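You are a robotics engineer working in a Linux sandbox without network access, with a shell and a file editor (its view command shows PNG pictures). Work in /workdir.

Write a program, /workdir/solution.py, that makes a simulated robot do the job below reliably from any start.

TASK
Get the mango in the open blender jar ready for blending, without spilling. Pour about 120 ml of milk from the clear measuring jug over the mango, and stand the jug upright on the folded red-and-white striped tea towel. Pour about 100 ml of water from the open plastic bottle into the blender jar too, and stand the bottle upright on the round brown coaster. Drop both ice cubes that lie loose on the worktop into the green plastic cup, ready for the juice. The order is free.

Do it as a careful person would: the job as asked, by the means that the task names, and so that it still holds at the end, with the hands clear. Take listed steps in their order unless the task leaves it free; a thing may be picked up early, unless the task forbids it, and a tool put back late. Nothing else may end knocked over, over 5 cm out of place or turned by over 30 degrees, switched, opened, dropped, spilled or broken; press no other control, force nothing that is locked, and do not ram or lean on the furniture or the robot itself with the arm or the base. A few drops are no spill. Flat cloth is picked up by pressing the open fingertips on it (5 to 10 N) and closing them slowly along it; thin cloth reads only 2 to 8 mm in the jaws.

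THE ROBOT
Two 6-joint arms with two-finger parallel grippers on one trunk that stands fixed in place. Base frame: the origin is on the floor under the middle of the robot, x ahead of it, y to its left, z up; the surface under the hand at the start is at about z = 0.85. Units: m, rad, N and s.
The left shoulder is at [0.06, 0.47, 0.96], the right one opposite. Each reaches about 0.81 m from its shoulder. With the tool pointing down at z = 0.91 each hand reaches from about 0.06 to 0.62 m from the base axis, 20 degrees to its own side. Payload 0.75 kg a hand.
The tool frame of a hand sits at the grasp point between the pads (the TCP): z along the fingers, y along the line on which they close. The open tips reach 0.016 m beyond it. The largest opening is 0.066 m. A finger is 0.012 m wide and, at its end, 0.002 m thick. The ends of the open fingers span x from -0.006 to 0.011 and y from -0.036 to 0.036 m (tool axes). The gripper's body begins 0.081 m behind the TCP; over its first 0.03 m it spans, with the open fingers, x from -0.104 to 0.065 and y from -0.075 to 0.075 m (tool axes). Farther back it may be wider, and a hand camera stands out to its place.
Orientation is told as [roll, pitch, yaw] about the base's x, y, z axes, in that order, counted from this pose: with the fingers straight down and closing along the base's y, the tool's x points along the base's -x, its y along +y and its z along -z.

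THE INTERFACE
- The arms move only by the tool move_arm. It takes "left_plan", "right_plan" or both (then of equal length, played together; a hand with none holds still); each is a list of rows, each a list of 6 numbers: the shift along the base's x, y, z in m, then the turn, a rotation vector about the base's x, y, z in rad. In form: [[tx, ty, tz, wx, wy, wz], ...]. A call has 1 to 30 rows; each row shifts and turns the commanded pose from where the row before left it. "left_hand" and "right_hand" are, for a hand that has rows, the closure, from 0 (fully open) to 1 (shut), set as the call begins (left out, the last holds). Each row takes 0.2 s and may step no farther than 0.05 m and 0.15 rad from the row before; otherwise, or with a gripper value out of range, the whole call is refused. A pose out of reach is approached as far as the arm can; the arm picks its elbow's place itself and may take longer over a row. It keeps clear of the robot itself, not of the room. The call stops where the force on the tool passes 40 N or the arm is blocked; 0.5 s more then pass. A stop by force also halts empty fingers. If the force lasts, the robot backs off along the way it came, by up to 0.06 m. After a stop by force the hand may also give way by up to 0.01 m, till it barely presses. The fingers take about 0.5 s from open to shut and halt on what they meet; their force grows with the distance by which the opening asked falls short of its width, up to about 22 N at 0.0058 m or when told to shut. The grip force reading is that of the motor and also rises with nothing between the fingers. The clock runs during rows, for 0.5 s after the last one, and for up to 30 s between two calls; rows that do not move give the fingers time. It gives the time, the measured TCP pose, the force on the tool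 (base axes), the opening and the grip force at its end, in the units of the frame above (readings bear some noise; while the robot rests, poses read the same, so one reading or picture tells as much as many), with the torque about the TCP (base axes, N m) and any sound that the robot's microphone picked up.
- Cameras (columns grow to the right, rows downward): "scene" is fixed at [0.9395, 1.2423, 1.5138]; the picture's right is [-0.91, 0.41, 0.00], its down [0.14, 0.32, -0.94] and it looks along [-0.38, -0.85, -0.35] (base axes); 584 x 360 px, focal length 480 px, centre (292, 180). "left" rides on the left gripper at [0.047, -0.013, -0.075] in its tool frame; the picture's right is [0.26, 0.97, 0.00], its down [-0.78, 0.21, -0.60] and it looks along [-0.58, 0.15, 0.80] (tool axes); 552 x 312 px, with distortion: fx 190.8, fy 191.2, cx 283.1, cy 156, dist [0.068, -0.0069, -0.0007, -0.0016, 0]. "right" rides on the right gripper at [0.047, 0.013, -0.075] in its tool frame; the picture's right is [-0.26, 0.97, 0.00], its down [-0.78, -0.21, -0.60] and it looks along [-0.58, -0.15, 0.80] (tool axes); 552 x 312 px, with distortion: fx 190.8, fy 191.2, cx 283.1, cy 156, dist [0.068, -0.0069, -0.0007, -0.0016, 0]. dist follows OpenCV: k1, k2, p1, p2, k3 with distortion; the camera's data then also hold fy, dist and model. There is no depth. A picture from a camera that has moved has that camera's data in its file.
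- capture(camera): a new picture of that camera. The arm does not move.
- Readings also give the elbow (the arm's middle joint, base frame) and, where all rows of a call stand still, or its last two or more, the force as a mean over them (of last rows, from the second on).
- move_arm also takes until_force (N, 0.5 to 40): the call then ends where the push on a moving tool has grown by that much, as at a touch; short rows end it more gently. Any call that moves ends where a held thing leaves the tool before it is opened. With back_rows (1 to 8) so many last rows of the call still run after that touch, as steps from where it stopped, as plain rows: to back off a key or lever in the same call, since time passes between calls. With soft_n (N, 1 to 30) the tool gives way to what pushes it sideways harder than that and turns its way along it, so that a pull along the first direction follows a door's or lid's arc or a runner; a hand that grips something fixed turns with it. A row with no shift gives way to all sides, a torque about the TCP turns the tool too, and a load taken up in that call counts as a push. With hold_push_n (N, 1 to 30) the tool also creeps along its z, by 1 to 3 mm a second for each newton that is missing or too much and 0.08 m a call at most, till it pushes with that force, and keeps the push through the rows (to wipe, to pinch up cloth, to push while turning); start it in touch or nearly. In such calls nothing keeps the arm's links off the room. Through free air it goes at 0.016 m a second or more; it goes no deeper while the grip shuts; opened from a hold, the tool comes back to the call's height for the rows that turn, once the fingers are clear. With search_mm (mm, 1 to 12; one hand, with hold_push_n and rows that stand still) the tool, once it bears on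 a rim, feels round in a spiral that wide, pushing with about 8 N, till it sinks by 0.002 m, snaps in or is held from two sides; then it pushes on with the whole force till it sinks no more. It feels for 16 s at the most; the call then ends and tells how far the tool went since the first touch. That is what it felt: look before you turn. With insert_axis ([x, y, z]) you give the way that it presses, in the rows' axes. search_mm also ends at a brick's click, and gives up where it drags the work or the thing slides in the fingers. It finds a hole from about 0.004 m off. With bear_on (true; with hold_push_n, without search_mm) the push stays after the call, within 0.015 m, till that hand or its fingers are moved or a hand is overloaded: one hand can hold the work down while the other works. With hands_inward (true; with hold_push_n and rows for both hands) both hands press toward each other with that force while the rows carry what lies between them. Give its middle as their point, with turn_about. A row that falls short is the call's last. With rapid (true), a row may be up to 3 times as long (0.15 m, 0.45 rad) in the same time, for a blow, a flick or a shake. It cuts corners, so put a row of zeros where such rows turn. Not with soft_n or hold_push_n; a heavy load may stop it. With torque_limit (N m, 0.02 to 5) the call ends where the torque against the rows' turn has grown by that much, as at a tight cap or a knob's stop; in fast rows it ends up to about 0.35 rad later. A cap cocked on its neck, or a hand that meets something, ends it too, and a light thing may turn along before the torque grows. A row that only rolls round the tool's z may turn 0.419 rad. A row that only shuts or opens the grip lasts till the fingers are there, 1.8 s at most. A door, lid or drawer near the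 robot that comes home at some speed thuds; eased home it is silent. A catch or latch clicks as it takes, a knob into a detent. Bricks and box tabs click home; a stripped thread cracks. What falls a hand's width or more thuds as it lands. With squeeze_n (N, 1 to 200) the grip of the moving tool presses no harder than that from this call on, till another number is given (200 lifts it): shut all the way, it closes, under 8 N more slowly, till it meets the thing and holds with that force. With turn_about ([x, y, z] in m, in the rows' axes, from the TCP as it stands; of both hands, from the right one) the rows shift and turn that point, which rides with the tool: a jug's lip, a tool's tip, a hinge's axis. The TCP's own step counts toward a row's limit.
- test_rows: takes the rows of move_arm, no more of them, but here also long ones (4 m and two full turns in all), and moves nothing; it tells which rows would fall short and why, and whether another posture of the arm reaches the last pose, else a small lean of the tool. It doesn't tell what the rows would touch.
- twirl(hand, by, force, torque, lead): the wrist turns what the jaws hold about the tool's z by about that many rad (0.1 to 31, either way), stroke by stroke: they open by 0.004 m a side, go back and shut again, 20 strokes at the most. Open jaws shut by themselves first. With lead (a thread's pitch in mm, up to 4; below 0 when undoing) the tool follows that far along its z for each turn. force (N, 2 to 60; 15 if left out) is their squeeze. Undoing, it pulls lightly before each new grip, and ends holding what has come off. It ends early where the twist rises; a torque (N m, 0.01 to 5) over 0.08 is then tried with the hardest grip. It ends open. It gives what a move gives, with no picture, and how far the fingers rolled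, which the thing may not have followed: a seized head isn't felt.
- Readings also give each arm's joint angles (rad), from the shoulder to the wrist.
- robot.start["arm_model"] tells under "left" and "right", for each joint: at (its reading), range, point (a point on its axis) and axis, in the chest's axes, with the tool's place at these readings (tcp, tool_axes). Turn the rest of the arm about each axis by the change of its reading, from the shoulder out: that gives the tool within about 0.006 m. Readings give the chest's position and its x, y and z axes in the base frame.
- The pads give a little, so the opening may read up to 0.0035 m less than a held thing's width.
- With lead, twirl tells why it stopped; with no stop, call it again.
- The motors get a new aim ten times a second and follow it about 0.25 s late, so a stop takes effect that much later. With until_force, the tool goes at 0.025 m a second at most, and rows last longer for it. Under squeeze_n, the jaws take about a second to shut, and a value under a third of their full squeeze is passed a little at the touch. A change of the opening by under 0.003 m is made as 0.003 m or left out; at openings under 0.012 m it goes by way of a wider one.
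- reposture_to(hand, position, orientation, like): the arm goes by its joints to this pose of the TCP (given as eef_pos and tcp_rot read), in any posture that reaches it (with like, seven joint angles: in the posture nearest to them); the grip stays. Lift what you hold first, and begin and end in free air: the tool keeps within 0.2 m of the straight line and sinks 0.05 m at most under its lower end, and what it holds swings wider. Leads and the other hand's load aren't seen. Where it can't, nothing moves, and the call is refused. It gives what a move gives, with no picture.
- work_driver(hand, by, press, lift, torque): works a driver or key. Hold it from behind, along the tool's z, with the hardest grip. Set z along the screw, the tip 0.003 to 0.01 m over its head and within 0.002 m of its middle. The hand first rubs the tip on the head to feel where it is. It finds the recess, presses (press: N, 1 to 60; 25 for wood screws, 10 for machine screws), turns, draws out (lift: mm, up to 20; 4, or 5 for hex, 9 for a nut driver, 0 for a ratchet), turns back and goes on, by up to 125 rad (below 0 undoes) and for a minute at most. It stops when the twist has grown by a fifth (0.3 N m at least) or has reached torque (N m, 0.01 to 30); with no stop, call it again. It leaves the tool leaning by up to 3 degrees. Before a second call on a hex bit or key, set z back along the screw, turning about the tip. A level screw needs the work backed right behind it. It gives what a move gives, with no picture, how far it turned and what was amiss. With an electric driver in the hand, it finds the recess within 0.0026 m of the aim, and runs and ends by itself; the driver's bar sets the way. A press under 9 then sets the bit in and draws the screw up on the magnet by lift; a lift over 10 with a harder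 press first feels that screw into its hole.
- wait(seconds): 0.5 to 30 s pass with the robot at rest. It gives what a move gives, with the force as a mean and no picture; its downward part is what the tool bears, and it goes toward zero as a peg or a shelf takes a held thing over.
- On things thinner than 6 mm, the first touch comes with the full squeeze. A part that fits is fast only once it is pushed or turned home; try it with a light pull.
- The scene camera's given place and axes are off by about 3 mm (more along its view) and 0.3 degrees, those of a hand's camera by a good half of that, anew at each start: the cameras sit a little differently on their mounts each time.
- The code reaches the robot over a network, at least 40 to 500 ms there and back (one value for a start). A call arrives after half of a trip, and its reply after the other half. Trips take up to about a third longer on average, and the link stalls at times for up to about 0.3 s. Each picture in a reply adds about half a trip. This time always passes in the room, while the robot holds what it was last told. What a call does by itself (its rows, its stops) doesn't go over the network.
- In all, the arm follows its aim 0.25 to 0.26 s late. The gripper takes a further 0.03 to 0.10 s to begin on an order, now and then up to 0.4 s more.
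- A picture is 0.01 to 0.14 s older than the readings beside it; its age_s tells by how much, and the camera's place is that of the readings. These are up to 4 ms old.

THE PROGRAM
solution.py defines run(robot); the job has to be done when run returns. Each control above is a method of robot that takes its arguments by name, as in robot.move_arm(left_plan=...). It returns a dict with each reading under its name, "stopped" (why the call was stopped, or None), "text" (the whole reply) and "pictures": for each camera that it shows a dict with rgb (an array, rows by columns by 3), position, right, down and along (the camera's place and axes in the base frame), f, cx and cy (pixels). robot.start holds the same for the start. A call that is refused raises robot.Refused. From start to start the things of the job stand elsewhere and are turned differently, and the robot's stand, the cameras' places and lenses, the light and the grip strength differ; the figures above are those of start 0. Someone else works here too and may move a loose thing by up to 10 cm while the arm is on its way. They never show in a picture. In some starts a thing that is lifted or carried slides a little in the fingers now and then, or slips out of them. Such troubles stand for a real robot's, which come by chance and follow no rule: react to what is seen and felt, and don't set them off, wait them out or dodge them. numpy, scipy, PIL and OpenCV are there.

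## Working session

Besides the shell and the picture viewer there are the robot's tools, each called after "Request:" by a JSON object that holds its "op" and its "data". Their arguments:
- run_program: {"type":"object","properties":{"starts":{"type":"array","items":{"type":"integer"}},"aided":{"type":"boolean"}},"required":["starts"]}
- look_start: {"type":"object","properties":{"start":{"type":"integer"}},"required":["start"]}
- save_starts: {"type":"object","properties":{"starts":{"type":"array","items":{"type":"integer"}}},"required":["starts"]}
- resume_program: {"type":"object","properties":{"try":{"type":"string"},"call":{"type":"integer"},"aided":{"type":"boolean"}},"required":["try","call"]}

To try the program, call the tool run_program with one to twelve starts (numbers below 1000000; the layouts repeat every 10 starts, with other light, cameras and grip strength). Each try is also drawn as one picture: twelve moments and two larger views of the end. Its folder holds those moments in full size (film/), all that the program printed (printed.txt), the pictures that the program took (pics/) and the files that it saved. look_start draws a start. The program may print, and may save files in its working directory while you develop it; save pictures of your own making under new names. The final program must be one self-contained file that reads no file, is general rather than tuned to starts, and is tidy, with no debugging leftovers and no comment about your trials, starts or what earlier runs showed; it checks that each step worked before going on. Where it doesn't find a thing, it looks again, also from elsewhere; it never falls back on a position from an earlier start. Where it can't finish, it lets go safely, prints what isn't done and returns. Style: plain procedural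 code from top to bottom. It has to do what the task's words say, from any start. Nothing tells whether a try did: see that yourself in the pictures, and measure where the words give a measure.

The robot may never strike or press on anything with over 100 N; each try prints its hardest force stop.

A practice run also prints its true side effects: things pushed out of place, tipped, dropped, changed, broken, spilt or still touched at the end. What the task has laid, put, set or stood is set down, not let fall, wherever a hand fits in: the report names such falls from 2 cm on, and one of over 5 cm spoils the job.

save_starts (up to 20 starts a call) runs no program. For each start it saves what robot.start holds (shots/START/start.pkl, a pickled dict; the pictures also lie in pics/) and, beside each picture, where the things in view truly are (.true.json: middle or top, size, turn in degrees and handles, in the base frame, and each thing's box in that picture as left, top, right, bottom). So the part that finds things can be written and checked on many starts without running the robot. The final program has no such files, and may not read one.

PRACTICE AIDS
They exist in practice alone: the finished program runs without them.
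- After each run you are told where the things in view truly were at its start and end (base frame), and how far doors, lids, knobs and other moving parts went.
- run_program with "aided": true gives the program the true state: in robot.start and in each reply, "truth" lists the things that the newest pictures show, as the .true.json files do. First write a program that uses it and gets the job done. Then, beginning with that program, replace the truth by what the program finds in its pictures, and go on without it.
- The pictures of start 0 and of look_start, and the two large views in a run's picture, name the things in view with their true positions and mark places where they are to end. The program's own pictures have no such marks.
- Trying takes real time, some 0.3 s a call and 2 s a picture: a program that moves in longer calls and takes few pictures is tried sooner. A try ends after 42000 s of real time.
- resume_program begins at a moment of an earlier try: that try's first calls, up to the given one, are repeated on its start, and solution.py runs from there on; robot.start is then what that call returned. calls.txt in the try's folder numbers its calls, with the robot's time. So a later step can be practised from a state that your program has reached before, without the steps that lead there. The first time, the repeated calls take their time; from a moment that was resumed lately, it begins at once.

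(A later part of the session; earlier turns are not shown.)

```bash
cd /workdir/dev/src; cat 10_base.py 20_calib.py 25_plan.py 30_motion.py
```

```text
from contextlib import suppress
from itertools import count, islice, product

import cv2
import numpy as np
from scipy import ndimage
from scipy.linalg import block_diag
from scipy.optimize import least_squares
from scipy.sparse.csgraph import dijkstra
from scipy.spatial.distance import cdist
from scipy.spatial.transform import Rotation

TABLE = 0.85
UP = np.array([0.0, 0.0, 1.0])
SIDE = {"left": -1, "right": 1}
OTHER = {"left": "right", "right": "left"}
OPEN = 0.066
HAND_DOWN = np.diag([-1.0, 1.0, -1.0])
JOINT_LOW = np.array([-3.05, -1.81, 0.035, -3.05, -1.83, -3.05])
JOINT_HIGH = np.array([3.05, 1.22, 3.10, 3.05, 2.19, 3.05])
WRIST_TO_TCP = 0.1997
# By how much friction and weight leave each joint short of its aim when it lifts the arm.
LIFTING_LAG = np.array([0, 0.026, 0.011, 0, 0, 0])

# What is known of each arm: its commanded pose, its joints, its camera's mount and their errors.
arms = {"left": {}, "right": {}}
# Where the things of the job stand: the middle of the foot and the heading of each.
things = {}
# Boxes over the parts of the worktop that the job doesn't use, each as its lowest and its highest corner.
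keep_out = []

# Outlines as rows of height and radius.
JAR = np.array([[0, 0.049], [0.035, 0.050], [0.105, 0.056], [0.226, 0.0615]])
JUG = np.array([[0, 0.050], [0.145, 0.0595]])
BOTTLE = np.array([[0, 0.031], [0.135, 0.032], [0.165, 0.024], [0.19, 0.0135], [0.213, 0.0135]])
CUP = np.array([[0, 0.027], [0.1, 0.036]])
HEIGHT = {"coaster": 0.006, "towel": 0.015, "cup": 0.1, "jar": 0.226, "jug": 0.145, "bottle": 0.213, "ice": 0.023}
FOOT = {"coaster": 0.05, "towel": 0.08, "cup": 0.03, "jar": 0.05, "jug": 0.05, "bottle": 0.032, "ice": 0.012}
# For what is picked up: the opening on the way in, the squeeze, and the least and greatest width of a good hold.
HOLDS = {"bottle": (OPEN, 200, 0.044, 0.064), "jug": (0.038, 200, 0.004, 0.014), "ice": (0.046, 11, 0.019, 0.034)}


class Trouble(Exception):
    """A step that did not work."""


def kind_of(name):
    return name.split()[0]


def cubes():
    return [name for name in things if kind_of(name) == "ice"]


def held():
    return [arm["load"]["name"] for arm in arms.values() if arm["load"]]


# ---------------------------------------------------------------- geometry and kinematics

def rot_y(a):
    c, s = np.cos(a), np.sin(a)
    return np.array([[c, 0, s], [0, 1.0, 0], [-s, 0, c]])


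def rot_z(a):
    c, s = np.cos(a), np.sin(a)
    return np.array([[c, -s, 0], [s, c, 0], [0, 0, 1.0]])


def turn(vector):
    return cv2.Rodrigues(np.asarray(vector, float))[0]


def turn_vector(R):
    return Rotation.from_matrix(R).as_rotvec()


def from_rpy(rpy):
    return Rotation.from_euler("xyz", rpy).as_matrix() @ HAND_DOWN


def to_rpy(R):
    return Rotation.from_matrix(R @ HAND_DOWN.T).as_euler("xyz")


def level(heading):
    return np.array([np.cos(heading), np.sin(heading), 0.0])


def heading_of(v):
    return np.arctan2(v[1], v[0])


def tool_axes(heading, pitch):
    """The tool's axes when it points this way, this far below the level, and closes on a level line."""
    return rot_z(heading) @ rot_y(pitch + np.pi / 2)


def unit(v):
    return v / np.linalg.norm(v, axis=-1, keepdims=True)


def wrap(a):
    return (a + np.pi) % (2 * np.pi) - np.pi


def ring(radius, height, n=12):
    a = np.linspace(0, 2 * np.pi, n, endpoint=False)
    return np.c_[radius * np.cos(a), radius * np.sin(a), np.full(n, height)]


def shoulder(hand):
    return np.array([0.06, -0.47 * SIDE[hand], 0.96])


def forward(hand, q):
    """The TCP's position and axes, and the places of the elbow and the wrist."""
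    s = SIDE[hand]
    waist = rot_z(s * q[0])
    elbow = shoulder(hand) + waist @ rot_y(q[1]) @ [0.06, 0, 0.3]
    forearm = waist @ rot_y(q[1] + q[2])
    wrist = elbow + 0.3 * forearm[:, 2]
    R = forearm @ rot_z(s * q[3]) @ rot_y(q[4]) @ rot_z(s * q[5])
    return wrist + WRIST_TO_TCP * R[:, 2], R, elbow, wrist


def solutions(hand, p, R):
    """The joints that put the TCP at this pose: one set for each bend of the wrist, or none if it is too far."""
    s = SIDE[hand]
    d = p - WRIST_TO_TCP * R[:, 2] - shoulder(hand)
    upper, crank = np.hypot(0.06, 0.3), np.arctan2(0.06, 0.3)
    cosine = (d @ d - upper ** 2 - 0.09) / (0.6 * upper)
    if abs(cosine) > 1:
        return []
    bend = np.arccos(cosine)
    q0 = np.arctan2(d[1], d[0])
    q1 = np.arctan2(np.hypot(d[0], d[1]), d[2]) - np.arctan2(0.3 * np.sin(bend), upper + 0.3 * cosine) - crank
    M = (rot_z(q0) @ rot_y(q1 + bend + crank)).T @ R
    return [np.array([s * q0, q1, bend + crank, s * np.arctan2(g * M[1, 2], g * M[0, 2]),
                      g * np.arccos(np.clip(M[2, 2], -1, 1)), s * np.arctan2(g * M[2, 1], -g * M[2, 0])])
            for g in (1, -1)]


def inverse(hand, p, R, near):
    return min(solutions(hand, p, R), key=lambda q: np.abs(q - near).sum(), default=None)


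def read_joints(reply, hand):
    return np.delete(reply[hand + "_joint angles"], 2)


# ---------------------------------------------------------------- cameras

def make_view(picture, hand=None):
    """A picture with its lens and its place. A hand's view also keeps the joint readings."""
    R = Rotation.from_matrix(np.array([picture[k] for k in ("right", "down", "along")]).T).as_matrix()
    view = {"rgb": np.asarray(picture["rgb"]), "R": R, "t": np.array(picture["position"], float), "hand": hand,
            "K": np.array([[picture["f"], 0, picture["cx"]], [0, picture.get("fy", picture["f"]), picture["cy"]],
                           [0, 0, 1]]) - [[0, 0, 0.5], [0, 0, 0.5], [0, 0, 0]],
            "dist": np.array(picture.get("dist", np.zeros(5)), float)}
    if hand and "mount" in arms[hand]:
        offset, axes = arms[hand]["mount"]
        view["q"] = inverse(hand, view["t"] - R @ axes.T @ offset, R @ axes.T, arms[hand]["q"])
        view["R"], view["t"] = camera_pose(hand, view["q"], arms[hand]["error"])
    return view


def camera_pose(hand, q, error):
    """Where a hand's camera truly is; error holds six joint offsets and the mount's shift and turn."""
    p, R = forward(hand, q + error[:6])[:2]
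    offset, axes = arms[hand]["mount"]
    return R @ turn(error[9:]) @ axes, p + R @ (offset + error[6:9])


def project(view, points):
    """Pixels of points; those beside or behind the camera land far outside the picture."""
    x, y, z = np.tensordot(np.float32(view["R"].T), np.float32(points - view["t"]), (1, -1))
    ahead = z > 0.46 * np.hypot(x, y)
    x, y = np.array([x, y]) / np.where(ahead, z, 1)
    k1, k2, p1, p2, k3 = view["dist"].tolist()
    (fx, _, cx), (_, fy, cy), _ = view["K"].tolist()
    r2 = x * x + y * y
    gain = 1 + r2 * (k1 + r2 * (k2 + r2 * k3)) + 2 * (p1 * y + p2 * x)
    return np.where(ahead[..., None], np.stack([fx * (x * gain + p2 * r2) + cx, fy * (y * gain + p1 * r2) + cy], -1), -1000)


def undistort(view, pixels):
    pixels = np.asarray(pixels, float).reshape(-1, 1, 2)
    flat = cv2.undistortPointsIter(pixels, view["K"], view["dist"], None, None, (3, 30, 1e-8)).reshape(-1, 2)
    return np.c_[flat, np.ones(len(flat))]


def set_up_arm(start, hand):
    p, R = np.array(start[hand + "_eef_pos"]), from_rpy(start[hand + "_tcp_rot"])
    view = make_view(start["pictures"][hand])
    q = read_joints(start, hand)
    arms[hand].update(q=q, home=q, width=OPEN, load=None, error=np.zeros(12),
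                      mount=(R.T @ (view["t"] - p), R.T @ view["R"]))


# ---------------------------------------------------------------- finding the arms' errors

ERROR_SPREAD = np.tile(np.r_[np.radians([3, 1, 1, 4, 3, 3]), [0.0015] * 3, np.radians([0.2] * 3)], 2)


def finger_mask(views):
    """The pixels that the open fingers cover: dark in nearly all views of one hand."""
    grey = np.array([v["rgb"].mean(2) for v in views])
    grey /= np.percentile(grey, 85, axis=(1, 2), keepdims=True)
    dark = cv2.morphologyEx((np.percentile(grey, 70, axis=0) < 0.55).astype(np.uint8), cv2.MORPH_OPEN, np.ones((3, 3)))
    patches = ndimage.label(dark)[0]
    return (dark > 0) & (np.bincount(patches.ravel())[patches] > 5000)


def features(view):
    free = ~ndimage.binary_dilation(arms[view["hand"]]["fingers"], iterations=6)
    sift = cv2.SIFT_create(contrastThreshold=0.012, edgeThreshold=8, enable_precise_upscale=True)
    keys, codes = sift.detectAndCompute(cv2.cvtColor(view["rgb"], cv2.COLOR_RGB2GRAY), free.astype(np.uint8))
    small = np.array([k.size < 12 for k in keys])
    codes = codes[small]
    return undistort(view, np.array([k.pt for k in keys])[small]), np.sqrt(codes / codes.sum(1, keepdims=True))


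def match_features(found):
    """Rows of view, view, feature, feature for mutual and distinct best matches."""
    rows = []
    for a in range(len(found)):
        for b in range(a):
            alike = found[a][1] @ found[b][1].T
            i, j = np.arange(len(alike)), alike.argmax(1)
            second, best = np.sqrt(np.maximum(2 - 2 * np.sort(alike, 1)[:, -2:].T, 0))
            good = (alike.argmax(0)[j] == i) & (best < 0.8 * second)
            rows += [(a, b, m, n) for m, n in zip(i[good], j[good])]
    return np.array(rows)


def camera_poses(views, errors):
    poses = [camera_pose(v["hand"], v["q"], errors[:12] if v["hand"] == "left" else errors[12:]) for v in views]
    return np.array([R for R, _ in poses]), np.array([t for _, t in poses])


def ray_gaps(R, t, a, b, ray_a, ray_b):
    """By what angle matched rays miss each other."""
    u, v = unit(np.einsum("nij,nj->ni", R[a], ray_a)), unit(np.einsum("nij,nj->ni", R[b], ray_b))
    nu, nv = np.cross(t[b] - t[a], u), np.cross(t[b] - t[a], v)
    return (nu * v).sum(1) / np.sqrt((nu ** 2).sum(1) + (nv ** 2).sum(1) + 1e-12)


def make_tracks(found, matches, R, t, tolerance):
    """Chains matches into points in space; gives the points and rows of view, point, x, y."""
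    groups = {}
    for a, b, i, j in matches:
        joined = groups.get((a, i), {(a, i)}) | groups.get((b, j), {(b, j)})
        groups.update(dict.fromkeys(joined, joined))
    points, seen = [], []
    for group in {id(g): sorted(g) for g in groups.values()}.values():
        cams = np.array([a for a, _ in group])
        rays = np.array([found[a][0][i] for a, i in group])
        d = unit(np.einsum("nij,nj->ni", R[cams], rays))
        weight = np.ones(len(d))
        for _ in range(4):
            across = (np.eye(3) - d[:, :, None] * d[:, None]) * weight[:, None, None]
            point = np.linalg.solve(across.sum(0) + 1e-9 * np.eye(3), np.einsum("nij,nj->i", across, t[cams]))
            miss = np.linalg.norm(unit(point - t[cams]) - d, axis=1)
            weight = 1 / (1 + (miss / tolerance) ** 2)
        good = miss < tolerance
        if len(set(cams[good])) >= 2 and good.mean() > 0.6 and 0.1 < np.linalg.norm(point - t[cams[0]]) < 2.5:
            seen += [(a, len(points), ray[0], ray[1]) for a, ray in zip(cams[good], rays[good])]
            points.append(point)
    return np.array(points), np.array(seen)


def adjust_bundle(views, errors, points, seen, heights):
    """Refines the arms' errors together with the points; heights is NaN for a point at no known height."""
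    cams, ids = seen[:, 0].astype(int), seen[:, 1].astype(int)
    n, known = len(views), np.isfinite(heights)
    play = np.zeros((n, 6))
    play_spread = np.tile([0.0004] * 3 + [0.001] * 3, n)
    prior = np.diag(np.r_[ERROR_SPREAD, play_spread] ** -2.0)
    for _ in range(12):
        R, t = camera_poses(views, errors)
        moved = [camera_poses(views, errors + step) for step in 1e-5 * np.eye(24)]
        effect = np.array([np.c_[t2 - t, turn_vector(R2 @ R.transpose(0, 2, 1))].ravel() / 1e-5 for R2, t2 in moved])
        effect = np.c_[effect.T, np.eye(6 * n)]
        R, t = Rotation.from_rotvec(play[:, 3:]).as_matrix() @ R, t + play[:, :3]
        arm = points[ids] - t[cams]
        c = np.einsum("nji,nj->ni", R[cams], arm)
        miss = c[:, :2] / c[:, 2:] - seen[:, 2:]
        weight = 1 / (0.003 ** 2 + (miss ** 2).sum(1))
        lens = np.zeros((len(c), 2, 3))
        lens[:, 0, 0] = lens[:, 1, 1] = 1 / c[:, 2]
        lens[:, :, 2] = -c[:, :2] / c[:, 2:] ** 2
        by_point = lens @ R[cams].transpose(0, 2, 1)
        by_camera = np.concatenate([-by_point, np.cross(by_point, arm[:, None])], 2)
        both = np.concatenate([by_camera, by_point, miss[:, :, None]], 2)
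        products = weight[:, None, None] * both.transpose(0, 2, 1) @ both
        of_camera, of_point, mixed = np.zeros((n, 10, 10)), np.zeros((len(points), 10, 10)), np.zeros((n, len(points), 6, 3))
        np.add.at(of_camera, cams, products)
        np.add.at(of_point, ids, products)
        np.add.at(mixed, (cams, ids), products[:, :6, 6:9])
        above = points[known, 2] - heights[known]
        pull = 1 / (0.003 ** 2 + above ** 2)
        of_point[known, 8, 8] += pull
        of_point[known, 8, 9] += pull * above
        spread = np.linalg.inv(of_point[:, 6:9, 6:9] + np.eye(3))
        reduced = np.einsum("apij,pjk->aipk", mixed, spread).reshape(6 * n, -1)
        mixed = mixed.transpose(0, 2, 1, 3).reshape(6 * n, -1)
        normal = block_diag(*of_camera[:, :6, :6]) - reduced @ mixed.T
        slope = of_camera[:, :6, 9].ravel() - reduced @ of_point[:, 6:9, 9].ravel()
        step = -np.linalg.solve(effect.T @ normal @ effect + prior, effect.T @ slope + prior @ np.r_[errors, play.ravel()])
        errors, play = errors + step[:24], play + step[24:].reshape(n, 6)
        points = points - np.einsum("pij,pj->pi", spread, of_point[:, 6:9, 9] + (mixed.T @ effect @ step).reshape(-1, 3))
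    return errors, points, np.linalg.norm(miss, axis=1)


def calibrate(views):
    """Finds both arms' errors from features that their views share, and corrects the views' places."""
    for hand in arms:
        arms[hand]["fingers"] = finger_mask([v for v in views if v["hand"] == hand])
    found = [features(v) for v in views]
    matches = match_features(found)
    pairs = (matches[:, 0], matches[:, 1], np.array([found[a][0][i] for a, _, i, _ in matches]),
             np.array([found[b][0][j] for _, b, _, j in matches]))
    errors = np.zeros(24)
    for scale in (0.04, 0.015, 0.005):
        errors = least_squares(lambda e: np.r_[ray_gaps(*camera_poses(views, e), *pairs) / scale, e / ERROR_SPREAD],
                               errors, loss="cauchy", x_scale=ERROR_SPREAD, max_nfev=10).x
    for tolerance in (0.012, 0.006):
        R, t = camera_poses(views, errors)
        points, seen = make_tracks(found, matches[np.abs(ray_gaps(R, t, *pairs)) < tolerance], R, t, tolerance)
        errors, points, miss = adjust_bundle(views, errors, points, seen, known_heights(views, points, seen))
    arms["left"]["error"], arms["right"]["error"] = errors[:12], errors[12:]
    for view in views:
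        view["R"], view["t"] = camera_pose(view["hand"], view["q"], arms[view["hand"]]["error"])
    return points, seen, miss


# ---------------------------------------------------------------- keeping clear

# Balls (x, y, z, radius) in the tool's axes; those of a finger are counted from its pad.
FINGER_BALLS = np.array([[0.002, 0.003, 0.010, 0.007], [0.002, 0.007, -0.005, 0.011], [-0.008, 0.012, -0.025, 0.012],
                         [0.010, 0.012, -0.025, 0.012], [-0.017, 0.016, -0.046, 0.015], [0.019, 0.016, -0.046, 0.015],
                         [0, 0.018, -0.066, 0.02]])
HAND_BALLS = np.array([[0, y, -0.09, 0.027] for y in np.linspace(-0.055, 0.055, 5)]
                      + [[0.052, 0, -0.08, 0.024], [-0.082, 0, -0.118, 0.036], [-0.045, 0, -0.12, 0.025],
                         [0, 0, -0.13, 0.042], [0, 0, -0.17, 0.042]])

# Upright posts that enclose each thing, as rows of distance along its heading, top radius, height and taper.
# The cup tips at a touch, so it gets more room.
POSTS = {"jar": [[0, 0.062, 0.232, 0.05], [0.075, 0.015, 0.22, 0], [0.1, 0.016, 0.22, 0]],
         "jug": [[0, 0.06, 0.146, 0.06], [0.058, 0.014, 0.146, 0], [-0.075, 0.014, 0.136, 0], [-0.094, 0.014, 0.136, 0]],
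         "bottle": [[0, 0.033, 0.15, 0], [0, 0.025, 0.18, 0], [0, 0.016, 0.214, 0]],
         "cup": [[0, 0.043, 0.109, 0.08]],
         "ice": [[0, 0.016, 0.024, 0]]}


def true_joints(hand):
    return arms[hand]["q"] + arms[hand]["error"][:6]


def tool_pose(hand):
    return forward(hand, true_joints(hand))[:2]


def hand_balls(load, width):
    finger = FINGER_BALLS + [0, width / 2, 0, 0]
    return np.vstack([load["skin"] if load else np.zeros((0, 4)), finger, finger * [1, -1, 1, 1], HAND_BALLS])


def arm_balls(hand, q, width):
    """Balls that enclose what the hand holds, the hand and, in the last six rows, the forearm."""
    p, R, elbow, wrist = forward(hand, q)
    balls = hand_balls(arms[hand]["load"], width)
    balls[:, :3] = p + balls[:, :3] @ R.T
    return np.vstack([balls, np.c_[np.linspace(wrist, elbow, 6), np.full(6, 0.04)]]), elbow


def surroundings(hand, but=None):
    """All that this arm has to keep clear of."""
    posts = [[*shoulder(h)[:2], 0.07, shoulder(h)[2], 0] for h in arms]
    for name, thing in things.items():
        if name != but and name not in held():
            posts += [[*(thing["at"] + along * level(thing["heading"]))[:2], radius, thing["at"][2] + height, taper]
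                      for along, radius, height, taper in POSTS.get(kind_of(name), [])]
    other = OTHER[hand]
    return {"posts": np.array(posts), "balls": arm_balls(other, true_joints(other), arms[other]["width"])[0]}


def clearance(hand, q, room, width):
    """The smallest gap between the arm with its load and the room; the worktop itself may be touched."""
    balls, elbow = arm_balls(hand, q, width)
    c, posts = balls[:, :3], room["posts"]
    above = c[:, 2:] - posts[:, 3]
    beside = cdist(c[:, :2], posts[:, :2]) - posts[:, 2] - posts[:, 4] * np.minimum(above, 0)
    gaps = np.hypot(np.maximum(beside, 0), np.maximum(above, 0)) + np.minimum(np.maximum(beside, above), 0)
    gaps = np.minimum(gaps.min(1), (cdist(c, room["balls"][:, :3]) - room["balls"][:, 3]).min(1) - 0.015)
    gaps[:-6] = np.minimum(gaps[:-6], cdist(c[:-6], np.linspace(shoulder(hand), elbow, 6)).min(1) - 0.035)
    for low, high in keep_out:
        outside = np.maximum(low - c, c - high)
        gaps = np.minimum(gaps, np.linalg.norm(np.maximum(outside, 0), axis=1) + np.minimum(outside.max(1), 0))
    return (np.minimum(gaps, c[:, 2] - TABLE + 0.03) - balls[:, 3]).min()


def eased(n):
    """n fractions up to 1 that start and end slowly."""
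    return 0.5 - 0.5 * np.cos(np.pi * np.arange(1, n + 1) / n)


def between(start, end, f):
    return start[0] + f * (end[0] - start[0]), turn(f * turn_vector(end[1] @ start[1].T)) @ start[1]


def apart(start, end):
    """The distance and the angle between two poses."""
    return np.linalg.norm(end[0] - start[0]), np.linalg.norm(turn_vector(end[1] @ start[1].T))


def line(start, end, step, swing):
    """Poses along a straight line, at most this far apart."""
    far, spin = apart(start, end)
    return [between(start, end, f) for f in eased(int(np.ceil(1.57 * max(far / step, spin / swing, 0.1))))]


def in_range(hand, q):
    read = q - arms[hand]["error"][:6]
    return (read > JOINT_LOW).all() and (read < JOINT_HIGH).all()


def joint_path(hand, poses, q):
    """The joints along these poses, or None where the arm can't follow them."""
    path = []
    for pose in poses:
        new = inverse(hand, *pose, q)
        if new is None or np.abs(new - q).max() > 0.6 or not in_range(hand, new):
            return None
        path.append(new)
        q = new
    return path


def awkwardness(hand, path):
    """Grows near the joints' limits, a straight wrist and a stretched or folded elbow."""
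    read = np.array(path) - arms[hand]["error"][:6]
    spare = np.minimum(read - JOINT_LOW, JOINT_HIGH - read).min()
    bend, elbow = np.abs(read[:, 4]).min(), read[:, 2]
    return (3 * max(0.25 - spare, 0) + 3 * max(0.45 - bend, 0) + 30 * max(0.25 - bend, 0)
            + 2 * max(1.05 - elbow.min(), 0) + max(elbow.max() - 2.4, 0) + 0.05 * np.abs(read[:, [3, 5]]).max())


def choose(hand, options, room, width, least=0.006):
    """Ranks options, each with a cost and poses to pass in straight lines, by cost, comfort and clearance."""
    able = []
    for option in options:
        firsts = [q for q in solutions(hand, *option["poses"][0]) if in_range(hand, q)]
        if firsts and all(solutions(hand, *pose) for pose in option["poses"]):
            poses = [pose for a, b in zip(option["poses"], option["poses"][1:]) for pose in line(a, b, 0.04, 0.12)]
            for path in filter(None, (joint_path(hand, option["poses"][:1] + poses, q) for q in firsts)):
                detour = 0.08 * np.abs(path[0] - true_joints(hand)).sum()
                able.append(dict(option, path=path, cost=option["cost"] + awkwardness(hand, path) + detour))
    ranked = []
    for option in sorted(able, key=lambda o: o["cost"]):
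        if sum(o["cost"] < option["cost"] for o in ranked) >= 6:
            break
        gap = min(clearance(hand, q, room, width) for q in option["path"])
        if gap > least:
            ranked.append(dict(option, gap=gap, cost=option["cost"] + 40 * max(0.03 - gap, 0) + 200 * max(0.015 - gap, 0)))
    return sorted(ranked, key=lambda o: o["cost"])


def hop_is_safe(hand, a, b, room, margin):
    """Whether turning all joints evenly from a to b stays clear, near the straight line and, with a vessel, upright."""
    start, end, load = forward(hand, a)[0], forward(hand, b)[0], arms[hand]["load"]
    steps = np.linspace(0, 1, int(np.abs((b - a) * [2, 2, 1.5, 1, 1, 1]).max() / 0.08) + 3)[1:-1]
    for f in sorted(steps, key=lambda f: abs(f - 0.5)):
        q = a + f * (b - a)
        p, R = forward(hand, q)[:2]
        if p[2] < min(start[2], end[2]) - 0.025 or np.linalg.norm(p - start - f * (end - start)) > 0.12:
            return False
        if load and load["liquid"] and (R @ load["axes"])[2, 2] < np.cos(0.3):
            return False
        if clearance(hand, q, room, arms[hand]["width"]) < margin:
            return False
    return True


def waypoints(hand, a, b):
    """Postures above the line from a to b, and some with a nearly straight wrist, where its bend can change sides."""
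    start, end = forward(hand, a)[:2], forward(hand, b)[:2]
    points = [np.array([waist, lean, 1.9 - lean, roll, bend, -roll]) for waist, lean, roll, bend in
              product(np.linspace(a[0], b[0], 3), (-0.6, -0.25, 0.1), (-1.4, 0, 1.4), (-0.25, 0.25))]
    for f, lift, out, spin in product(np.linspace(0, 1, 5), (0, 0.07, 0.15, 0.25), (-0.1, 0, 0.1), (-0.6, 0, 0.6)):
        if out == 0 or spin == 0:
            p, R = between(start, end, f)
            points += solutions(hand, p + lift * UP + out * level(heading_of(p - shoulder(hand))), rot_z(spin) @ R)
    return [q for q in points if in_range(hand, q) and q[2] > 0.7 and abs(q[4]) > 0.2]


def find_route(hand, goal):
    """Joint postures that lead safely from here to the goal, or None."""
    room, width = surroundings(hand), arms[hand]["width"]
    nodes = [true_joints(hand), goal]
    margins = [min(0.03, clearance(hand, q, room, width) - 0.003) for q in nodes]
    if hop_is_safe(hand, *nodes, room, min(margins)):
        return [goal]
    nodes += [q for q in waypoints(hand, *nodes) if clearance(hand, q, room, width) > 0.035]
    margins += [0.03] * (len(nodes) - 2)
    cost = 0.6 + cdist(*[np.array(nodes) * [2, 2, 1.5, 0.6, 0.8, 0.5]] * 2) ** 1.5
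    checked = set()
    for _ in range(2000):
        before, route = dijkstra(cost, indices=0, return_predecessors=True)[1], [1]
        while route[0] > 0:
            route.insert(0, before[route[0]])
        if route[0] < 0:
            break
        for i, j in set(zip(route, route[1:])) - checked:
            if not hop_is_safe(hand, nodes[i], nodes[j], room, min(margins[i], margins[j])):
                cost[i, j] = np.inf
                break
            checked.add((i, j))
        else:
            return [nodes[i] for i in route[1:]]
    return None


# ---------------------------------------------------------------- moving

def note(reply):
    """Takes over the readings of a reply, and checks that the hands still hold what they should."""
    for hand, arm in arms.items():
        arm.update(q=read_joints(reply, hand), width=reply[hand + "_grip_width"], time=reply["time_s"])
    for hand, arm in arms.items():
        load = arm["load"]
        if load and arm["width"] < HOLDS[kind_of(load["name"])][2]:
            p, R = tool_pose(hand)
            things[load["name"]]["at"] = np.r_[(p + R @ load["foot"])[:2], TABLE]
            arm["load"] = None
            raise Trouble(f"the {load['name']} slipped from the fingers")
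    return reply


def look(robot, hand):
    return make_view(robot.capture(camera=hand)["pictures"][hand], hand)


def set_posture(robot, hand, read):
    """Turns all joints evenly to these readings; gives why the arm was stopped, if it was."""
    p, R = forward(hand, read)[:2]
    with suppress(robot.Refused):
        return note(robot.reposture_to(hand=hand, position=p.tolist(), orientation=to_rpy(R).tolist(),
                                       like=np.insert(read, 2, 0).tolist()))["stopped"]


def hop(robot, hand, q, splits=3):
    """Goes to this true posture, in halves where the robot refuses it or falls short; backs out where it is stopped."""
    before, read = arms[hand]["q"], q - arms[hand]["error"][:6] - LIFTING_LAG * (q < true_joints(hand))
    if set_posture(robot, hand, read):
        set_posture(robot, hand, before)
        raise Trouble(f"the {hand} arm met something")
    far, spin = apart(forward(hand, read), forward(hand, arms[hand]["q"]))
    if far > 0.05 or spin > 0.13:
        if splits == 0:
            raise Trouble(f"the {hand} arm was held up")
        hop(robot, hand, (true_joints(hand) + q) / 2, splits - 1)
        hop(robot, hand, q, splits - 1)


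def travel(robot, hand, options, purpose):
    """Goes to the first pose of the first option to which there is a safe way; gives that option with the way back."""
    for option in options[:6]:
        start, route = true_joints(hand), find_route(hand, option["path"][0])
        if route:
            for q in route:
                hop(robot, hand, q)
            return dict(option, back=route[-2::-1] + [start])
    raise Trouble(f"the {hand} arm finds no safe way to {purpose}")


def follow(robot, hand, poses, rest=1):
    """Leads the true TCP through these poses, one to a row; tells whether it got there without being stopped."""
    path = joint_path(hand, line(tool_pose(hand), poses[0], 0.048, 0.14) + poses[1:], true_joints(hand))
    if path is None:
        raise Trouble(f"the {hand} arm can't reach that far")
    read = [forward(hand, q)[:2] for q in [arms[hand]["q"]] + [q - arms[hand]["error"][:6] for q in path]]
    rows = [np.r_[b[0] - a[0], turn_vector(b[1] @ a[1].T)].tolist() for a, b in zip(read, read[1:])]
    rows += [[0.0] * 6] * rest
    for k in range(0, len(rows), 30):
        if note(robot.move_arm(**{hand + "_plan": rows[k:k + 30]}))["stopped"]:
            return False
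    return True


def move(robot, hand, pose, step=0.02):
    return follow(robot, hand, line(tool_pose(hand), pose, step, 0.07))


def settle(robot, hand, pose, tolerance=0.002):
    """Takes up what the joints' friction and sag have left between the tool and this pose."""
    for _ in range(3):
        far, spin = apart(tool_pose(hand), pose)
        if (far < tolerance and spin < 8 * tolerance) or not move(robot, hand, pose):
            break


def pass_through(robot, hand, poses):
    """Moves slowly to each pose in turn; tells whether it got to the last without being stopped."""
    for pose in poses:
        if not move(robot, hand, pose, 0.015):
            return False
        settle(robot, hand, pose)
    return True


def grip(robot, hand, width, rows=4, **options):
    closure = float(np.clip(1 - width / OPEN, 0, 1))
    return note(robot.move_arm(**{hand + "_plan": [[0.0] * 6] * rows, hand + "_hand": closure}, **options))
```

```bash
cd /workdir/dev/src; cat 40_see.py 60_options.py
```

```text
# ---------------------------------------------------------------- finding things in pictures

def solid(*rings):
    return np.vstack([ring(radius, height, 36) for height, radius in rings])


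def box(length, width, low, high):
    return np.array(list(product((-length / 2, length / 2), (-width / 2, width / 2), (low, high))))


# What each thing looks like: convex parts, each with its colour and the height up to which its outline counts.
LOOKS = {"coaster": [("cork", solid((0.001, 0.05), (0.006, 0.05)), 1)],
         "towel": [("red", box(0.146, 0.158, 0.004, 0.014), 1)],
         "cup": [("green", solid(*CUP), 1)],
         "jar": [("cream", solid((0.034, 0.047), (0.105, 0.053)), 0.09), ("black", solid((0, 0.049), (0.033, 0.049)), 0.03)],
         "jug": [("milk", solid((0.004, 0.049), (0.025, 0.05)), 0.012), ("line", solid((0.145, 0.0608)), 1)],
         "bottle": [("blue", solid((0.196, 0.0155), (0.2, 0.0155)), 1), ("blue", solid((0.057, 0.032), (0.1, 0.032)), 0.06)],
         "ice": [("icy", box(0.0225, 0.0225, 0, 0.0225), 1)]}
CONVINCING = {"coaster": 0.25, "towel": 0.15, "cup": 0.25, "jar": 0.25, "jug": 0.2, "bottle": 0.15, "ice": 0.4}
# Rows of level and ml for the jar; the mango takes up part of the room below 0.15 m.
JAR_SCALE = np.array([[0.0863, -98], [0.1063, 0], [0.1207, 70], [0.1351, 164], [0.1465, 246], [0.15, 277], [0.2, 780]])


def ramp(values, low, high):
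    return np.clip((values - low) / (high - low), 0, 1)


def colours(view):
    """How much each pixel looks like each colour, judged against the white worktop; NaN under the fingers."""
    if "colours" not in view:
        rgb = np.log(cv2.GaussianBlur(view["rgb"].astype(np.float32), (0, 0), 0.6) + 4)
        dim, bright = np.percentile(rgb[..., 2], [60, 92])
        rgb -= np.median(rgb[(rgb[..., 2] >= dim) & (rgb[..., 2] <= bright)], axis=0)
        red, blue, light = rgb[..., 0] - rgb[..., 1], rgb[..., 2] - rgb[..., 1], rgb[..., 1]
        pale = ndimage.binary_erosion((np.hypot(red, blue) < 0.11) & (light > -0.55), iterations=2)
        maps = {
            "cork": ramp(red, 0.07, 0.19) * ramp(red, 0.45, 0.33) * ramp(blue, -0.12, -0.28) * ramp(blue, -0.7, -0.5),
            "red": ndimage.grey_closing(ramp(red, 0.15, 0.45) * ramp(blue, -0.35, -0.2), 9),
            "green": ramp(red, -0.1, -0.4) * ramp(blue, -0.1, -0.35),
            "cream": ramp(blue, -0.04, -0.14) * ramp(red, 0.18, 0.12) * ramp(red, -0.1, -0.03) * ramp(light, -1, -0.7),
            "black": ramp(light, -0.5, -1.1) * ramp(np.hypot(red, blue), 0.35, 0.2),
            "blue": ramp(blue - red, 0.06, 0.28) * ramp(blue, 0, 0.08),
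            "icy": np.where(pale, 24 * (blue - red) - 10 * light, np.float32(np.nan)),
            "line": ramp(ndimage.black_tophat(light, 7), 0.02, 0.2),
            "mark": ramp(ndimage.white_tophat(cv2.GaussianBlur(red, (0, 0), 0.6), 7), 0.01, 0.06),
            "light": light}
        maps["milk"] = maps["cream"] - 0.6 * maps["red"]  # A thin layer is nearly white, but it still hides the towel.
        covered = ndimage.binary_dilation(arms[view["hand"]]["fingers"], iterations=4)
        view["colours"] = {name: np.where(covered, np.float32(np.nan), m) for name, m in maps.items()}
    return view["colours"]


def sample(view, image, points):
    """The image's values where this table of points shows; NaN outside it."""
    pixels = project(view, points).astype(np.float32)
    return cv2.remap(image, pixels[..., 0], pixels[..., 1], cv2.INTER_LINEAR, borderValue=(np.nan,) * 4)


def outline(eye, body):
    """Points along a convex body's outline as this eye sees it, and the outward direction at each."""
    ahead = unit(body.mean(0) - eye)
    across = unit(np.cross(ahead, [0.6, 0.48, 0.64]))
    flat = (body - eye) @ np.c_[across, np.cross(ahead, across)] / ((body - eye) @ ahead)[:, None]
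    corners = cv2.convexHull(flat.astype(np.float32), returnPoints=False).ravel()
    loop = body[np.r_[corners, corners[0]]]
    length = np.r_[0, np.linalg.norm(np.diff(loop, axis=0), axis=1).cumsum()]
    points = np.array([np.interp(np.linspace(0, length[-1], 48, endpoint=False), length, c) for c in loop.T]).T
    return points, unit(np.cross(np.roll(points, -1, 0) - np.roll(points, 1, 0), points - eye))


def edge_strength(kind, values):
    """How fully a colour ends at an outline, from its values at six depths across it, the innermost first."""
    if kind != "ice":
        return np.nan_to_num(values[:, :3].max(1) - values[:, 3:].max(1)).mean(1)
    # Ice is faint. Unlike a shadow or a stain, it has a sharp edge, and that has to show nearly all round.
    step = values[:, 1:3].max(1) - values[:, 3:5].max(1) - 2 * np.abs(values[:, 4] - values[:, 5])
    return np.sort(np.nan_to_num(np.clip(step, -1, 1)))[:, 8:32].mean(1)


def likeness(views, kind, at, heading, shifts, reach):
    """For each shift of the thing, how well its outline fits the views: up to 1."""
    distances, total = np.array([np.linalg.norm(view["t"] - at) for view in views]), np.zeros(len(shifts))
    depths = np.array([-1, -0.65, -0.3, 0.3, 0.65, 1])[:, None, None]
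    for colour, body, top in LOOKS[kind]:
        strength, shown = 0, 0
        for view, distance in zip(views, distances):
            points, out = outline(view["t"], at + body @ rot_z(heading).T)
            across = points + (max(reach, 0.026 * distance) if kind == "ice" else reach) * depths * out
            across = across[:, points[:, 2] < at[2] + top]
            if across.size:
                values = sample(view, colours(view)[colour], across.reshape(-1, 3) + shifts[:, None])
                strength += edge_strength(kind, values.reshape(len(shifts), 6, -1)) / distance ** 2
                shown += np.isfinite(sample(view, colours(view)["light"], across)).mean() / distance ** 2
        total += strength / max(shown, 0.7 / distances.min() ** 2)
    return total / len(LOOKS[kind])


def grid(xs, ys):
    return np.array(list(product(xs, ys, [0.0])))


def in_view(views, point):
    """The seven nearest of the views that show this point."""
    showing = [v for v in views if (np.abs(project(v, point) - v["K"][:2, 2]) < v["K"][:2, 2] + 10).all()]
    return sorted(showing, key=lambda v: np.linalg.norm(v["t"] - point))[:7]


def spout_heading(views, at):
    """Where the jug's spout points, from the bulge of its rim and the red marks of its scale; and how clear that is."""
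    headings, beside = np.radians(np.arange(360))[:, None], np.radians(np.arange(-16, 17, 4))
    marks = np.array([0.036, 0.067, 0.095, 0.121])
    signs = [("line", 1, beside, 0.0585 + 0.0125 * np.exp(-(beside / 0.345) ** 2), 0.145),
             ("line", -1, beside, 0.0585, 0.145),
             ("mark", 1, 1.66, np.interp(marks, *JUG.T), marks),
             ("mark", -1, 1.66, np.interp(marks, *JUG.T), marks - 0.014)]
    score = 0
    for colour, sign, angle, radius, height in signs:
        points = at + np.stack(np.broadcast_arrays(radius * np.cos(headings + angle), radius * np.sin(headings + angle), height), -1)
        values = np.array([sample(view, colours(view)[colour], points) for view in views])
        weights = np.isfinite(values) / np.array([np.linalg.norm(view["t"] - at) for view in views])[:, None, None] ** 2
        usual = np.nansum(values * weights) / (weights.sum() + 1e-6)
        score += sign * (np.nansum((values - usual) * weights, 0) / (weights.sum(0) + 3)).mean(1)
    score = ndimage.gaussian_filter1d(score, 1.5, mode="wrap")
    best = score.argmax()
    return headings[best, 0], score[best] - np.roll(score, -best)[20:-20].max()


def best_near(views, kind, at, heading, step, swing, steps=4):
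    """The best fit among shifts by so many steps and, for a thing with corners, turns by some swings."""
    views = in_view(views, at + LOOKS[kind][0][1].mean(0))
    if not views:
        return {"at": at, "heading": heading, "score": 0.0}
    shifts = step * grid(*[range(-steps, steps + 1)] * 2)
    headings = heading + swing * np.array({"towel": range(-2, 4), "ice": range(-1, 2)}.get(kind, [0]))
    scores = np.array([likeness(views, kind, at, h, shifts, 0.0015 + step) for h in headings])
    i, j = np.unravel_index(scores.argmax(), scores.shape)
    return {"at": at + shifts[j], "heading": headings[i], "score": scores[i, j]}


def fit(views, kind, at):
    """Shifts and turns the thing, in ever finer steps, to where it best fits the views."""
    found, scale = {"at": at, "heading": 0.0}, {"ice": 0.6, "towel": 2}.get(kind, 1)
    for step, swing in ((0.005, 0.52), (0.002, 0.26), (0.001, 0.13), (0.0005, 0.06)):
        found = best_near(views, kind, found["at"], found["heading"], step * scale, swing)
    return best_near(views, kind, found["at"], found["heading"], 0.0035, 0, steps=0)


def search(views, name, middle, span, most=3):
    """Fits of a thing that stands in sight on a free place within these spans of the middle, the best first."""
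    kind, room = kind_of(name), surroundings(views[-1]["hand"], name)
    step = min(FOOT[kind] / 3.5, 0.01)
    tiles = middle + grid(*[np.arange(4 * step - s, s + 4 * step, 9 * step) for s in span])
    rough = sorted((best_near(views, kind, at, 0.0, step, 0.52) for at in tiles), key=lambda f: -f["score"])
    places = (f["at"] for f in rough if is_free(name, f["at"]) and is_in_sight(views, kind, f["at"], room))
    fits = [fit(views, kind, at) for at in islice(places, most)]
    return sorted((f for f in fits if is_free(name, f["at"])), key=lambda f: -f["score"])


def is_free(name, at):
    """Whether a thing could stand at this place, which no other thing takes up."""
    return (all(np.linalg.norm(at - thing["at"]) > FOOT[kind_of(other)] + FOOT[kind_of(name)] - 0.006
                for other, thing in things.items() if other not in (name, *held()) and abs(thing["at"][2] - at[2]) < 0.002)
            and not any(((at + 0.01 * UP > low) & (at < high)).all() for low, high in keep_out))


def is_hidden(eye, targets, room):
    """Whether something stands between the eye and any of these points."""
    c, posts = np.vstack([np.linspace(eye, target, 25) for target in targets]), room["posts"]
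    in_post = (cdist(c[:, :2], posts[:, :2]) < posts[:, 2]) & (c[:, 2:] < posts[:, 3])
    return in_post.any() or (cdist(c, room["balls"][:, :3]) < room["balls"][:, 3] + 0.01).any()


def is_in_sight(views, kind, at, room):
    return not all(is_hidden(view["t"], [at + HEIGHT[kind] * UP], room) for view in views)


def sighting(views, name):
    """The best convincing fit of a thing that may have been moved, or None. Its last place counts for more."""
    at, kind = things[name]["at"], kind_of(name)
    fits = [f for f in [fit(views, kind, at)] + search(views, name, at, (0.14, 0.14)) if f["score"] > CONVINCING[kind]]
    for found in fits:
        found["moved"] = np.linalg.norm(found["at"] - at) > max(0.015, 0.3 * FOOT[kind])
    return max(fits, key=lambda f: f["score"] * (1 if f["moved"] else 1.3), default=None)


def is_in_place(view, name, refine=True):
    """Whether the view shows the thing where it was last seen; if it shows it elsewhere, that is noted."""
    found = sighting([view], name)
    if found and (refine or found["moved"]):
        things[name]["at"] = found["at"]
    return bool(found) and not found["moved"]


def recognise(views, name, with_spout=False):
    """Notes where the views show a thing, and tells whether that is sure."""
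    thing, found = things[name], sighting(views, name)
    if not found:
        return False
    sure = len(views) > 1 or not found["moved"]
    if with_spout:
        found["heading"], clearness = spout_heading(views, found["at"])
        sure = sure and clearness > 0.3 and (len(views) > 1 or abs(wrap(found["heading"] - thing["heading"])) < 0.1)
    elif name in ("jar", "jug"):
        found["heading"] = thing["heading"]
    thing.update(found)
    return sure


def jar_level(view):
    """How high the liquid stands in the jar, read off its edge on the near wall."""
    at, heights = things["jar"]["at"], np.arange(0.08, 0.2, 0.00025)
    around = np.array([level(heading_of(view["t"] - at) + a) for a in np.linspace(-0.6, 0.6, 41)])
    points = at + (np.interp(heights, *JAR.T)[:, None, None] - 0.003) * around + heights[:, None, None] * UP
    wall = sample(view, cv2.cvtColor(view["rgb"].astype(np.float32) / 255, cv2.COLOR_RGB2Lab), points)
    wall = ndimage.gaussian_filter(np.nan_to_num(wall), (1, 1, 0))
    change = np.median(np.linalg.norm(wall[24:] - ndimage.uniform_filter1d(wall, 24, axis=0)[:-24], axis=2), axis=1)
    edges = np.flatnonzero(change[40:] > max(0.25 * change[40:].max(), 3.5 * np.median(change[:40]), 2.5))
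    if len(edges) == 0:
        raise Trouble("the level in the jar can't be seen")
    near = slice(edges[0] + 32, edges[0] + 50)
    rise = np.maximum.accumulate(change[near])
    return np.interp(rise[-1] / 2, rise, heights[24:][near])


def label_print(view, foot, axes):
    """The blue print on the near side of a bottle with this foot and these axes, unrolled with a row to a mm."""
    around = np.array([level(heading_of((view["t"] - foot) @ axes) + a) for a in np.linspace(-0.7, 0.7, 45)])
    points = foot + (FOOT["bottle"] * around + np.arange(0.04, 0.105, 0.001)[:, None, None] * UP) @ axes.T
    wall = sample(view, np.log(cv2.GaussianBlur(view["rgb"].astype(np.float32), (0, 0), 1.5) + 4), points)
    return np.nan_to_num(ramp(wall[..., 2] - wall[..., 0], 0.25, 0.6))


def known_heights(views, points, seen):
    """The coaster's height for features that lie on it, NaN for all others."""
    on_cork = np.zeros(len(points))
    for k, view in enumerate(views):
        rows = seen[seen[:, 0] == k]
        if len(rows):
            rays = np.c_[rows[:, 2:], np.ones(len(rows))] @ view["R"].T
            on_cork[rows[:, 1].astype(int)] += sample(view, colours(view)["cork"], view["t"] + rays[None])[0] > 0.7
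    return np.where((on_cork >= 2) & (np.abs(points[:, 2] - TABLE) < 0.025), TABLE + HEIGHT["coaster"], np.nan)

# ---------------------------------------------------------------- ways to grasp, pour, watch and set down

HANDLE_RADIUS = 0.0965
ROUND = np.radians(np.arange(0, 360, 10))


def skin_of(name):
    """Points on a thing's surface, in its own axes."""
    if name == "jug":  # It sags in the fingers and may slide down to its handle's hook, so it gets more room below.
        rings = [ring(np.interp(z, *JUG.T), z, 16) for z in np.linspace(-0.02, 0.145, 7)]
        return np.vstack(rings + [[[0.07, 0, 0.145], [-0.103, 0, 0.135], [-0.103, 0, 0.03]]])
    if name == "bottle":
        return np.vstack([ring(np.interp(z, *BOTTLE.T), z, 8) for z in (0, 0.035, 0.07, 0.1, 0.135, 0.165, 0.19, 0.213)])
    return np.vstack([ring(0.016, z, 6) for z in (0, 0.023)])


def set_load(hand, name, foot, axes):
    """Notes how a thing with this foot and these axes sits in the hand."""
    p, R = tool_pose(hand)
    skin = (foot - p + skin_of(name) @ axes.T) @ R
    arms[hand]["load"] = {"name": name, "liquid": name in ("jug", "bottle"), "foot": R.T @ (foot - p), "axes": R.T @ axes,
                          "skin": np.c_[skin, np.zeros(len(skin))], "width": arms[hand]["width"], "slid": False}


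def holding_pose(load, foot, axes):
    """The tool's pose that gives the held thing this foot and these axes."""
    R = axes @ load["axes"].T
    return foot - R @ load["foot"], R


def grasp_options(name):
    """Ways to bring the open fingers round a thing."""
    at, own = things[name]["at"], things[name]["heading"]
    options = []
    if name == "bottle":  # The jaws barely span it, so they slide down over its shoulder.
        for heading, pitch in product(ROUND, (15, 20, 25)):
            R, p = tool_axes(heading, np.radians(pitch)), at + 0.078 * UP + 0.019 * level(heading)
            peek = p + 0.12 * UP - 0.1 * level(heading), tool_axes(heading, np.radians(48))
            options.append({"cost": 0.02 * abs(pitch - 20), "poses": [peek, (p + 0.11 * UP, R), (p, R)]})
    elif name == "jug":  # One finger goes inside the handle's hook, so that the jug can't swing.
        for side, pitch in product((-1, 1), (15, 20, 25, 30)):
            R, p = tool_axes(own + side * np.pi / 2, np.radians(pitch)), at + 0.097 * UP - HANDLE_RADIUS * level(own)
            for back in (0.075, 0.05):
                options.append({"cost": 0.02 * abs(pitch - 20) + 10 * (0.075 - back), "poses": [(p - back * R[:, 2], R), (p, R)]})
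    else:
        balls = hand_balls(None, HOLDS["ice"][0])
        for heading, pitch, lean in product(ROUND, range(42, 127, 12), (-0.25, 0, 0.25)):
            R = turn(lean * level(heading)) @ tool_axes(heading, np.radians(pitch))
            p = at - 0.007 * R[:, 2] * [1, 1, 0] + (0.005 + (balls[:, 3] - balls[:, :3] @ R[2]).max()) * UP
            poses = [(p - 0.075 * R[:, 2] + 0.012 * R[:, 0] + 0.025 * UP, R), (p - 0.045 * R[:, 2], R), (p, R)]
            askew = abs(wrap(4 * (heading - own))) / 4
            options.append({"cost": 0.01 * abs(86 - pitch) + 2 * askew + 3 * abs(lean), "poses": poses})
    return options


def pouring_pose(load, heading, twist, tilt):
    """The vessel tipped toward this heading, its lip just clear of the jar; it is over the jar from 45 degrees on."""
    # The jug's lip hangs low, as the jug sags in the fingers and may slide down till its handle's hook stops it.
    lip = [0.07, 0, 0.125] if load["name"] == "jug" else 0.012 * level(-twist) + 0.213 * UP
    axes = turn(tilt * level(heading + np.pi / 2)) @ rot_z(heading + twist)
    back = np.interp(np.degrees(tilt), [10, 45], [0.08, 0.015]) * level(heading)
    p, R = holding_pose(load, -back - axes @ lip, axes)
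    balls = hand_balls(load, load["width"])
    c, radius = p + balls[:, :3] @ R.T, balls[:, 3]
    beside = np.maximum(np.linalg.norm(c[:, :2], axis=1) - radius - 0.075, 0) * np.interp(np.degrees(tilt), [10, 45], [0, 1.5])
    return things["jar"]["at"] + p + (JAR[-1, 0] + 0.024 + (radius - c[:, 2] - beside).max()) * UP, R


def pouring_options(load):
    if load["name"] == "jug":
        twists = [(t, 0.002 * t * t) for t in (-20, -10, 0, 10, 20)]
    else:
        across = np.degrees(heading_of(load["axes"][1]))
        twists = [(half - across + t, 0.0005 * t * t) for half in (0, 180) for t in (-15, 0, 15)]
    return [{"cost": cost, "heading": heading, "twist": np.radians(twist),
             "poses": [pouring_pose(load, heading, np.radians(twist), tilt) for tilt in np.radians([10, 28, 45, 60, 75, 92])]}
            for heading, (twist, cost) in product(ROUND, twists)]


def viewing_pose(hand, target, heading, dip, distance, above=0.3):
    """The tool's pose in which its camera looks down on the target, and sees it by this angle above the tool's axis."""
    R = tool_axes(heading, dip + above)
    return target - distance * (np.cos(dip) * level(heading) - np.sin(dip) * UP) - R @ (arms[hand]["mount"][0] * [1, 0, 1]), R


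def viewing_options(hand, kind, at, room, earlier):
    """Poses from which this hand's camera has a free view of a thing, unlike the earlier views."""
    options, nearest = [], 0.22 + 0.4 * HEIGHT[kind] + 0.5 * FOOT[kind]
    best_dip = 45 if kind in ("bottle", "jar") else 70
    for heading, dip, farther in product(ROUND[::2], (25, 35, 45, 60, 75), (0, 0.07, 0.16, 0.26)):
        p, R = viewing_pose(hand, at + HEIGHT[kind] / 2 * UP, heading, np.radians(dip), nearest + farther)
        eye = p + R @ arms[hand]["mount"][0]
        hidden = np.mean([is_hidden(eye, [point], room) for point in at + ring(FOOT[kind], 0.005, 6)])
        alike = sum(max(0.15 - np.linalg.norm(eye - view["t"]), 0) for view in earlier)
        if hidden < 0.4:
            options.append({"cost": 0.012 * abs(dip - best_dip) + 4 * farther + 4 * hidden + 15 * alike, "poses": [(p, R)]})
    return options


def watching_options(hand, room):
    """Poses from which this hand's camera has a free view of the level in the jar."""
    at, options = things["jar"]["at"], []
    for heading, dip, distance in product(ROUND, (8, 16, 24), (0.2, 0.25)):
        p, R = viewing_pose(hand, at + 0.125 * UP, heading, np.radians(dip), distance, 0.55)
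        wall = [at + z * UP - 0.066 * level(heading + a) for z in (0.085, 0.15) for a in (-0.5, 0, 0.5)]
        eye = p + R @ arms[hand]["mount"][0]
        if not is_hidden(eye, wall, room):
            foot_hidden = is_hidden(eye, [at + 0.02 * UP - 0.066 * level(heading)], room)
            options.append({"cost": 0.03 * dip + 6 * distance + foot_hidden, "poses": [(p, R)]})
    return options


def standing_options(load, foot):
    options = []
    for heading in ROUND:
        p, R = holding_pose(load, foot, rot_z(heading))
        if load["name"] == "bottle":
            away = [p + 0.12 * UP, p + 0.13 * UP - 0.09 * level(heading_of(R[:, 2]))]
        else:
            away = [p - 0.07 * R[:, 2]]
        options.append({"cost": 0, "foot": foot, "poses": [(point, R) for point in [p + 0.07 * UP, p] + away]})
    return options


def dropping_options(load):
    """Ways to bring the held cube into the cup's mouth, with the fingers still clear of the rim."""
    cube, options = load["foot"] + 0.012 * load["axes"][:, 2], []
    for heading, pitch in product(ROUND[::2], (90, 78, 66, 56)):
        R = tool_axes(heading, np.radians(pitch))
        p = things["cup"]["at"] + (CUP[-1, 0] + 0.003) * UP - R @ cube
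        poses = [(p + 0.08 * UP + 0.035 * R[:, 0], R), (p + 0.04 * UP, R), (p, R)]
        options.append({"cost": 0.012 * (90 - pitch), "poses": poses})
    return options
```

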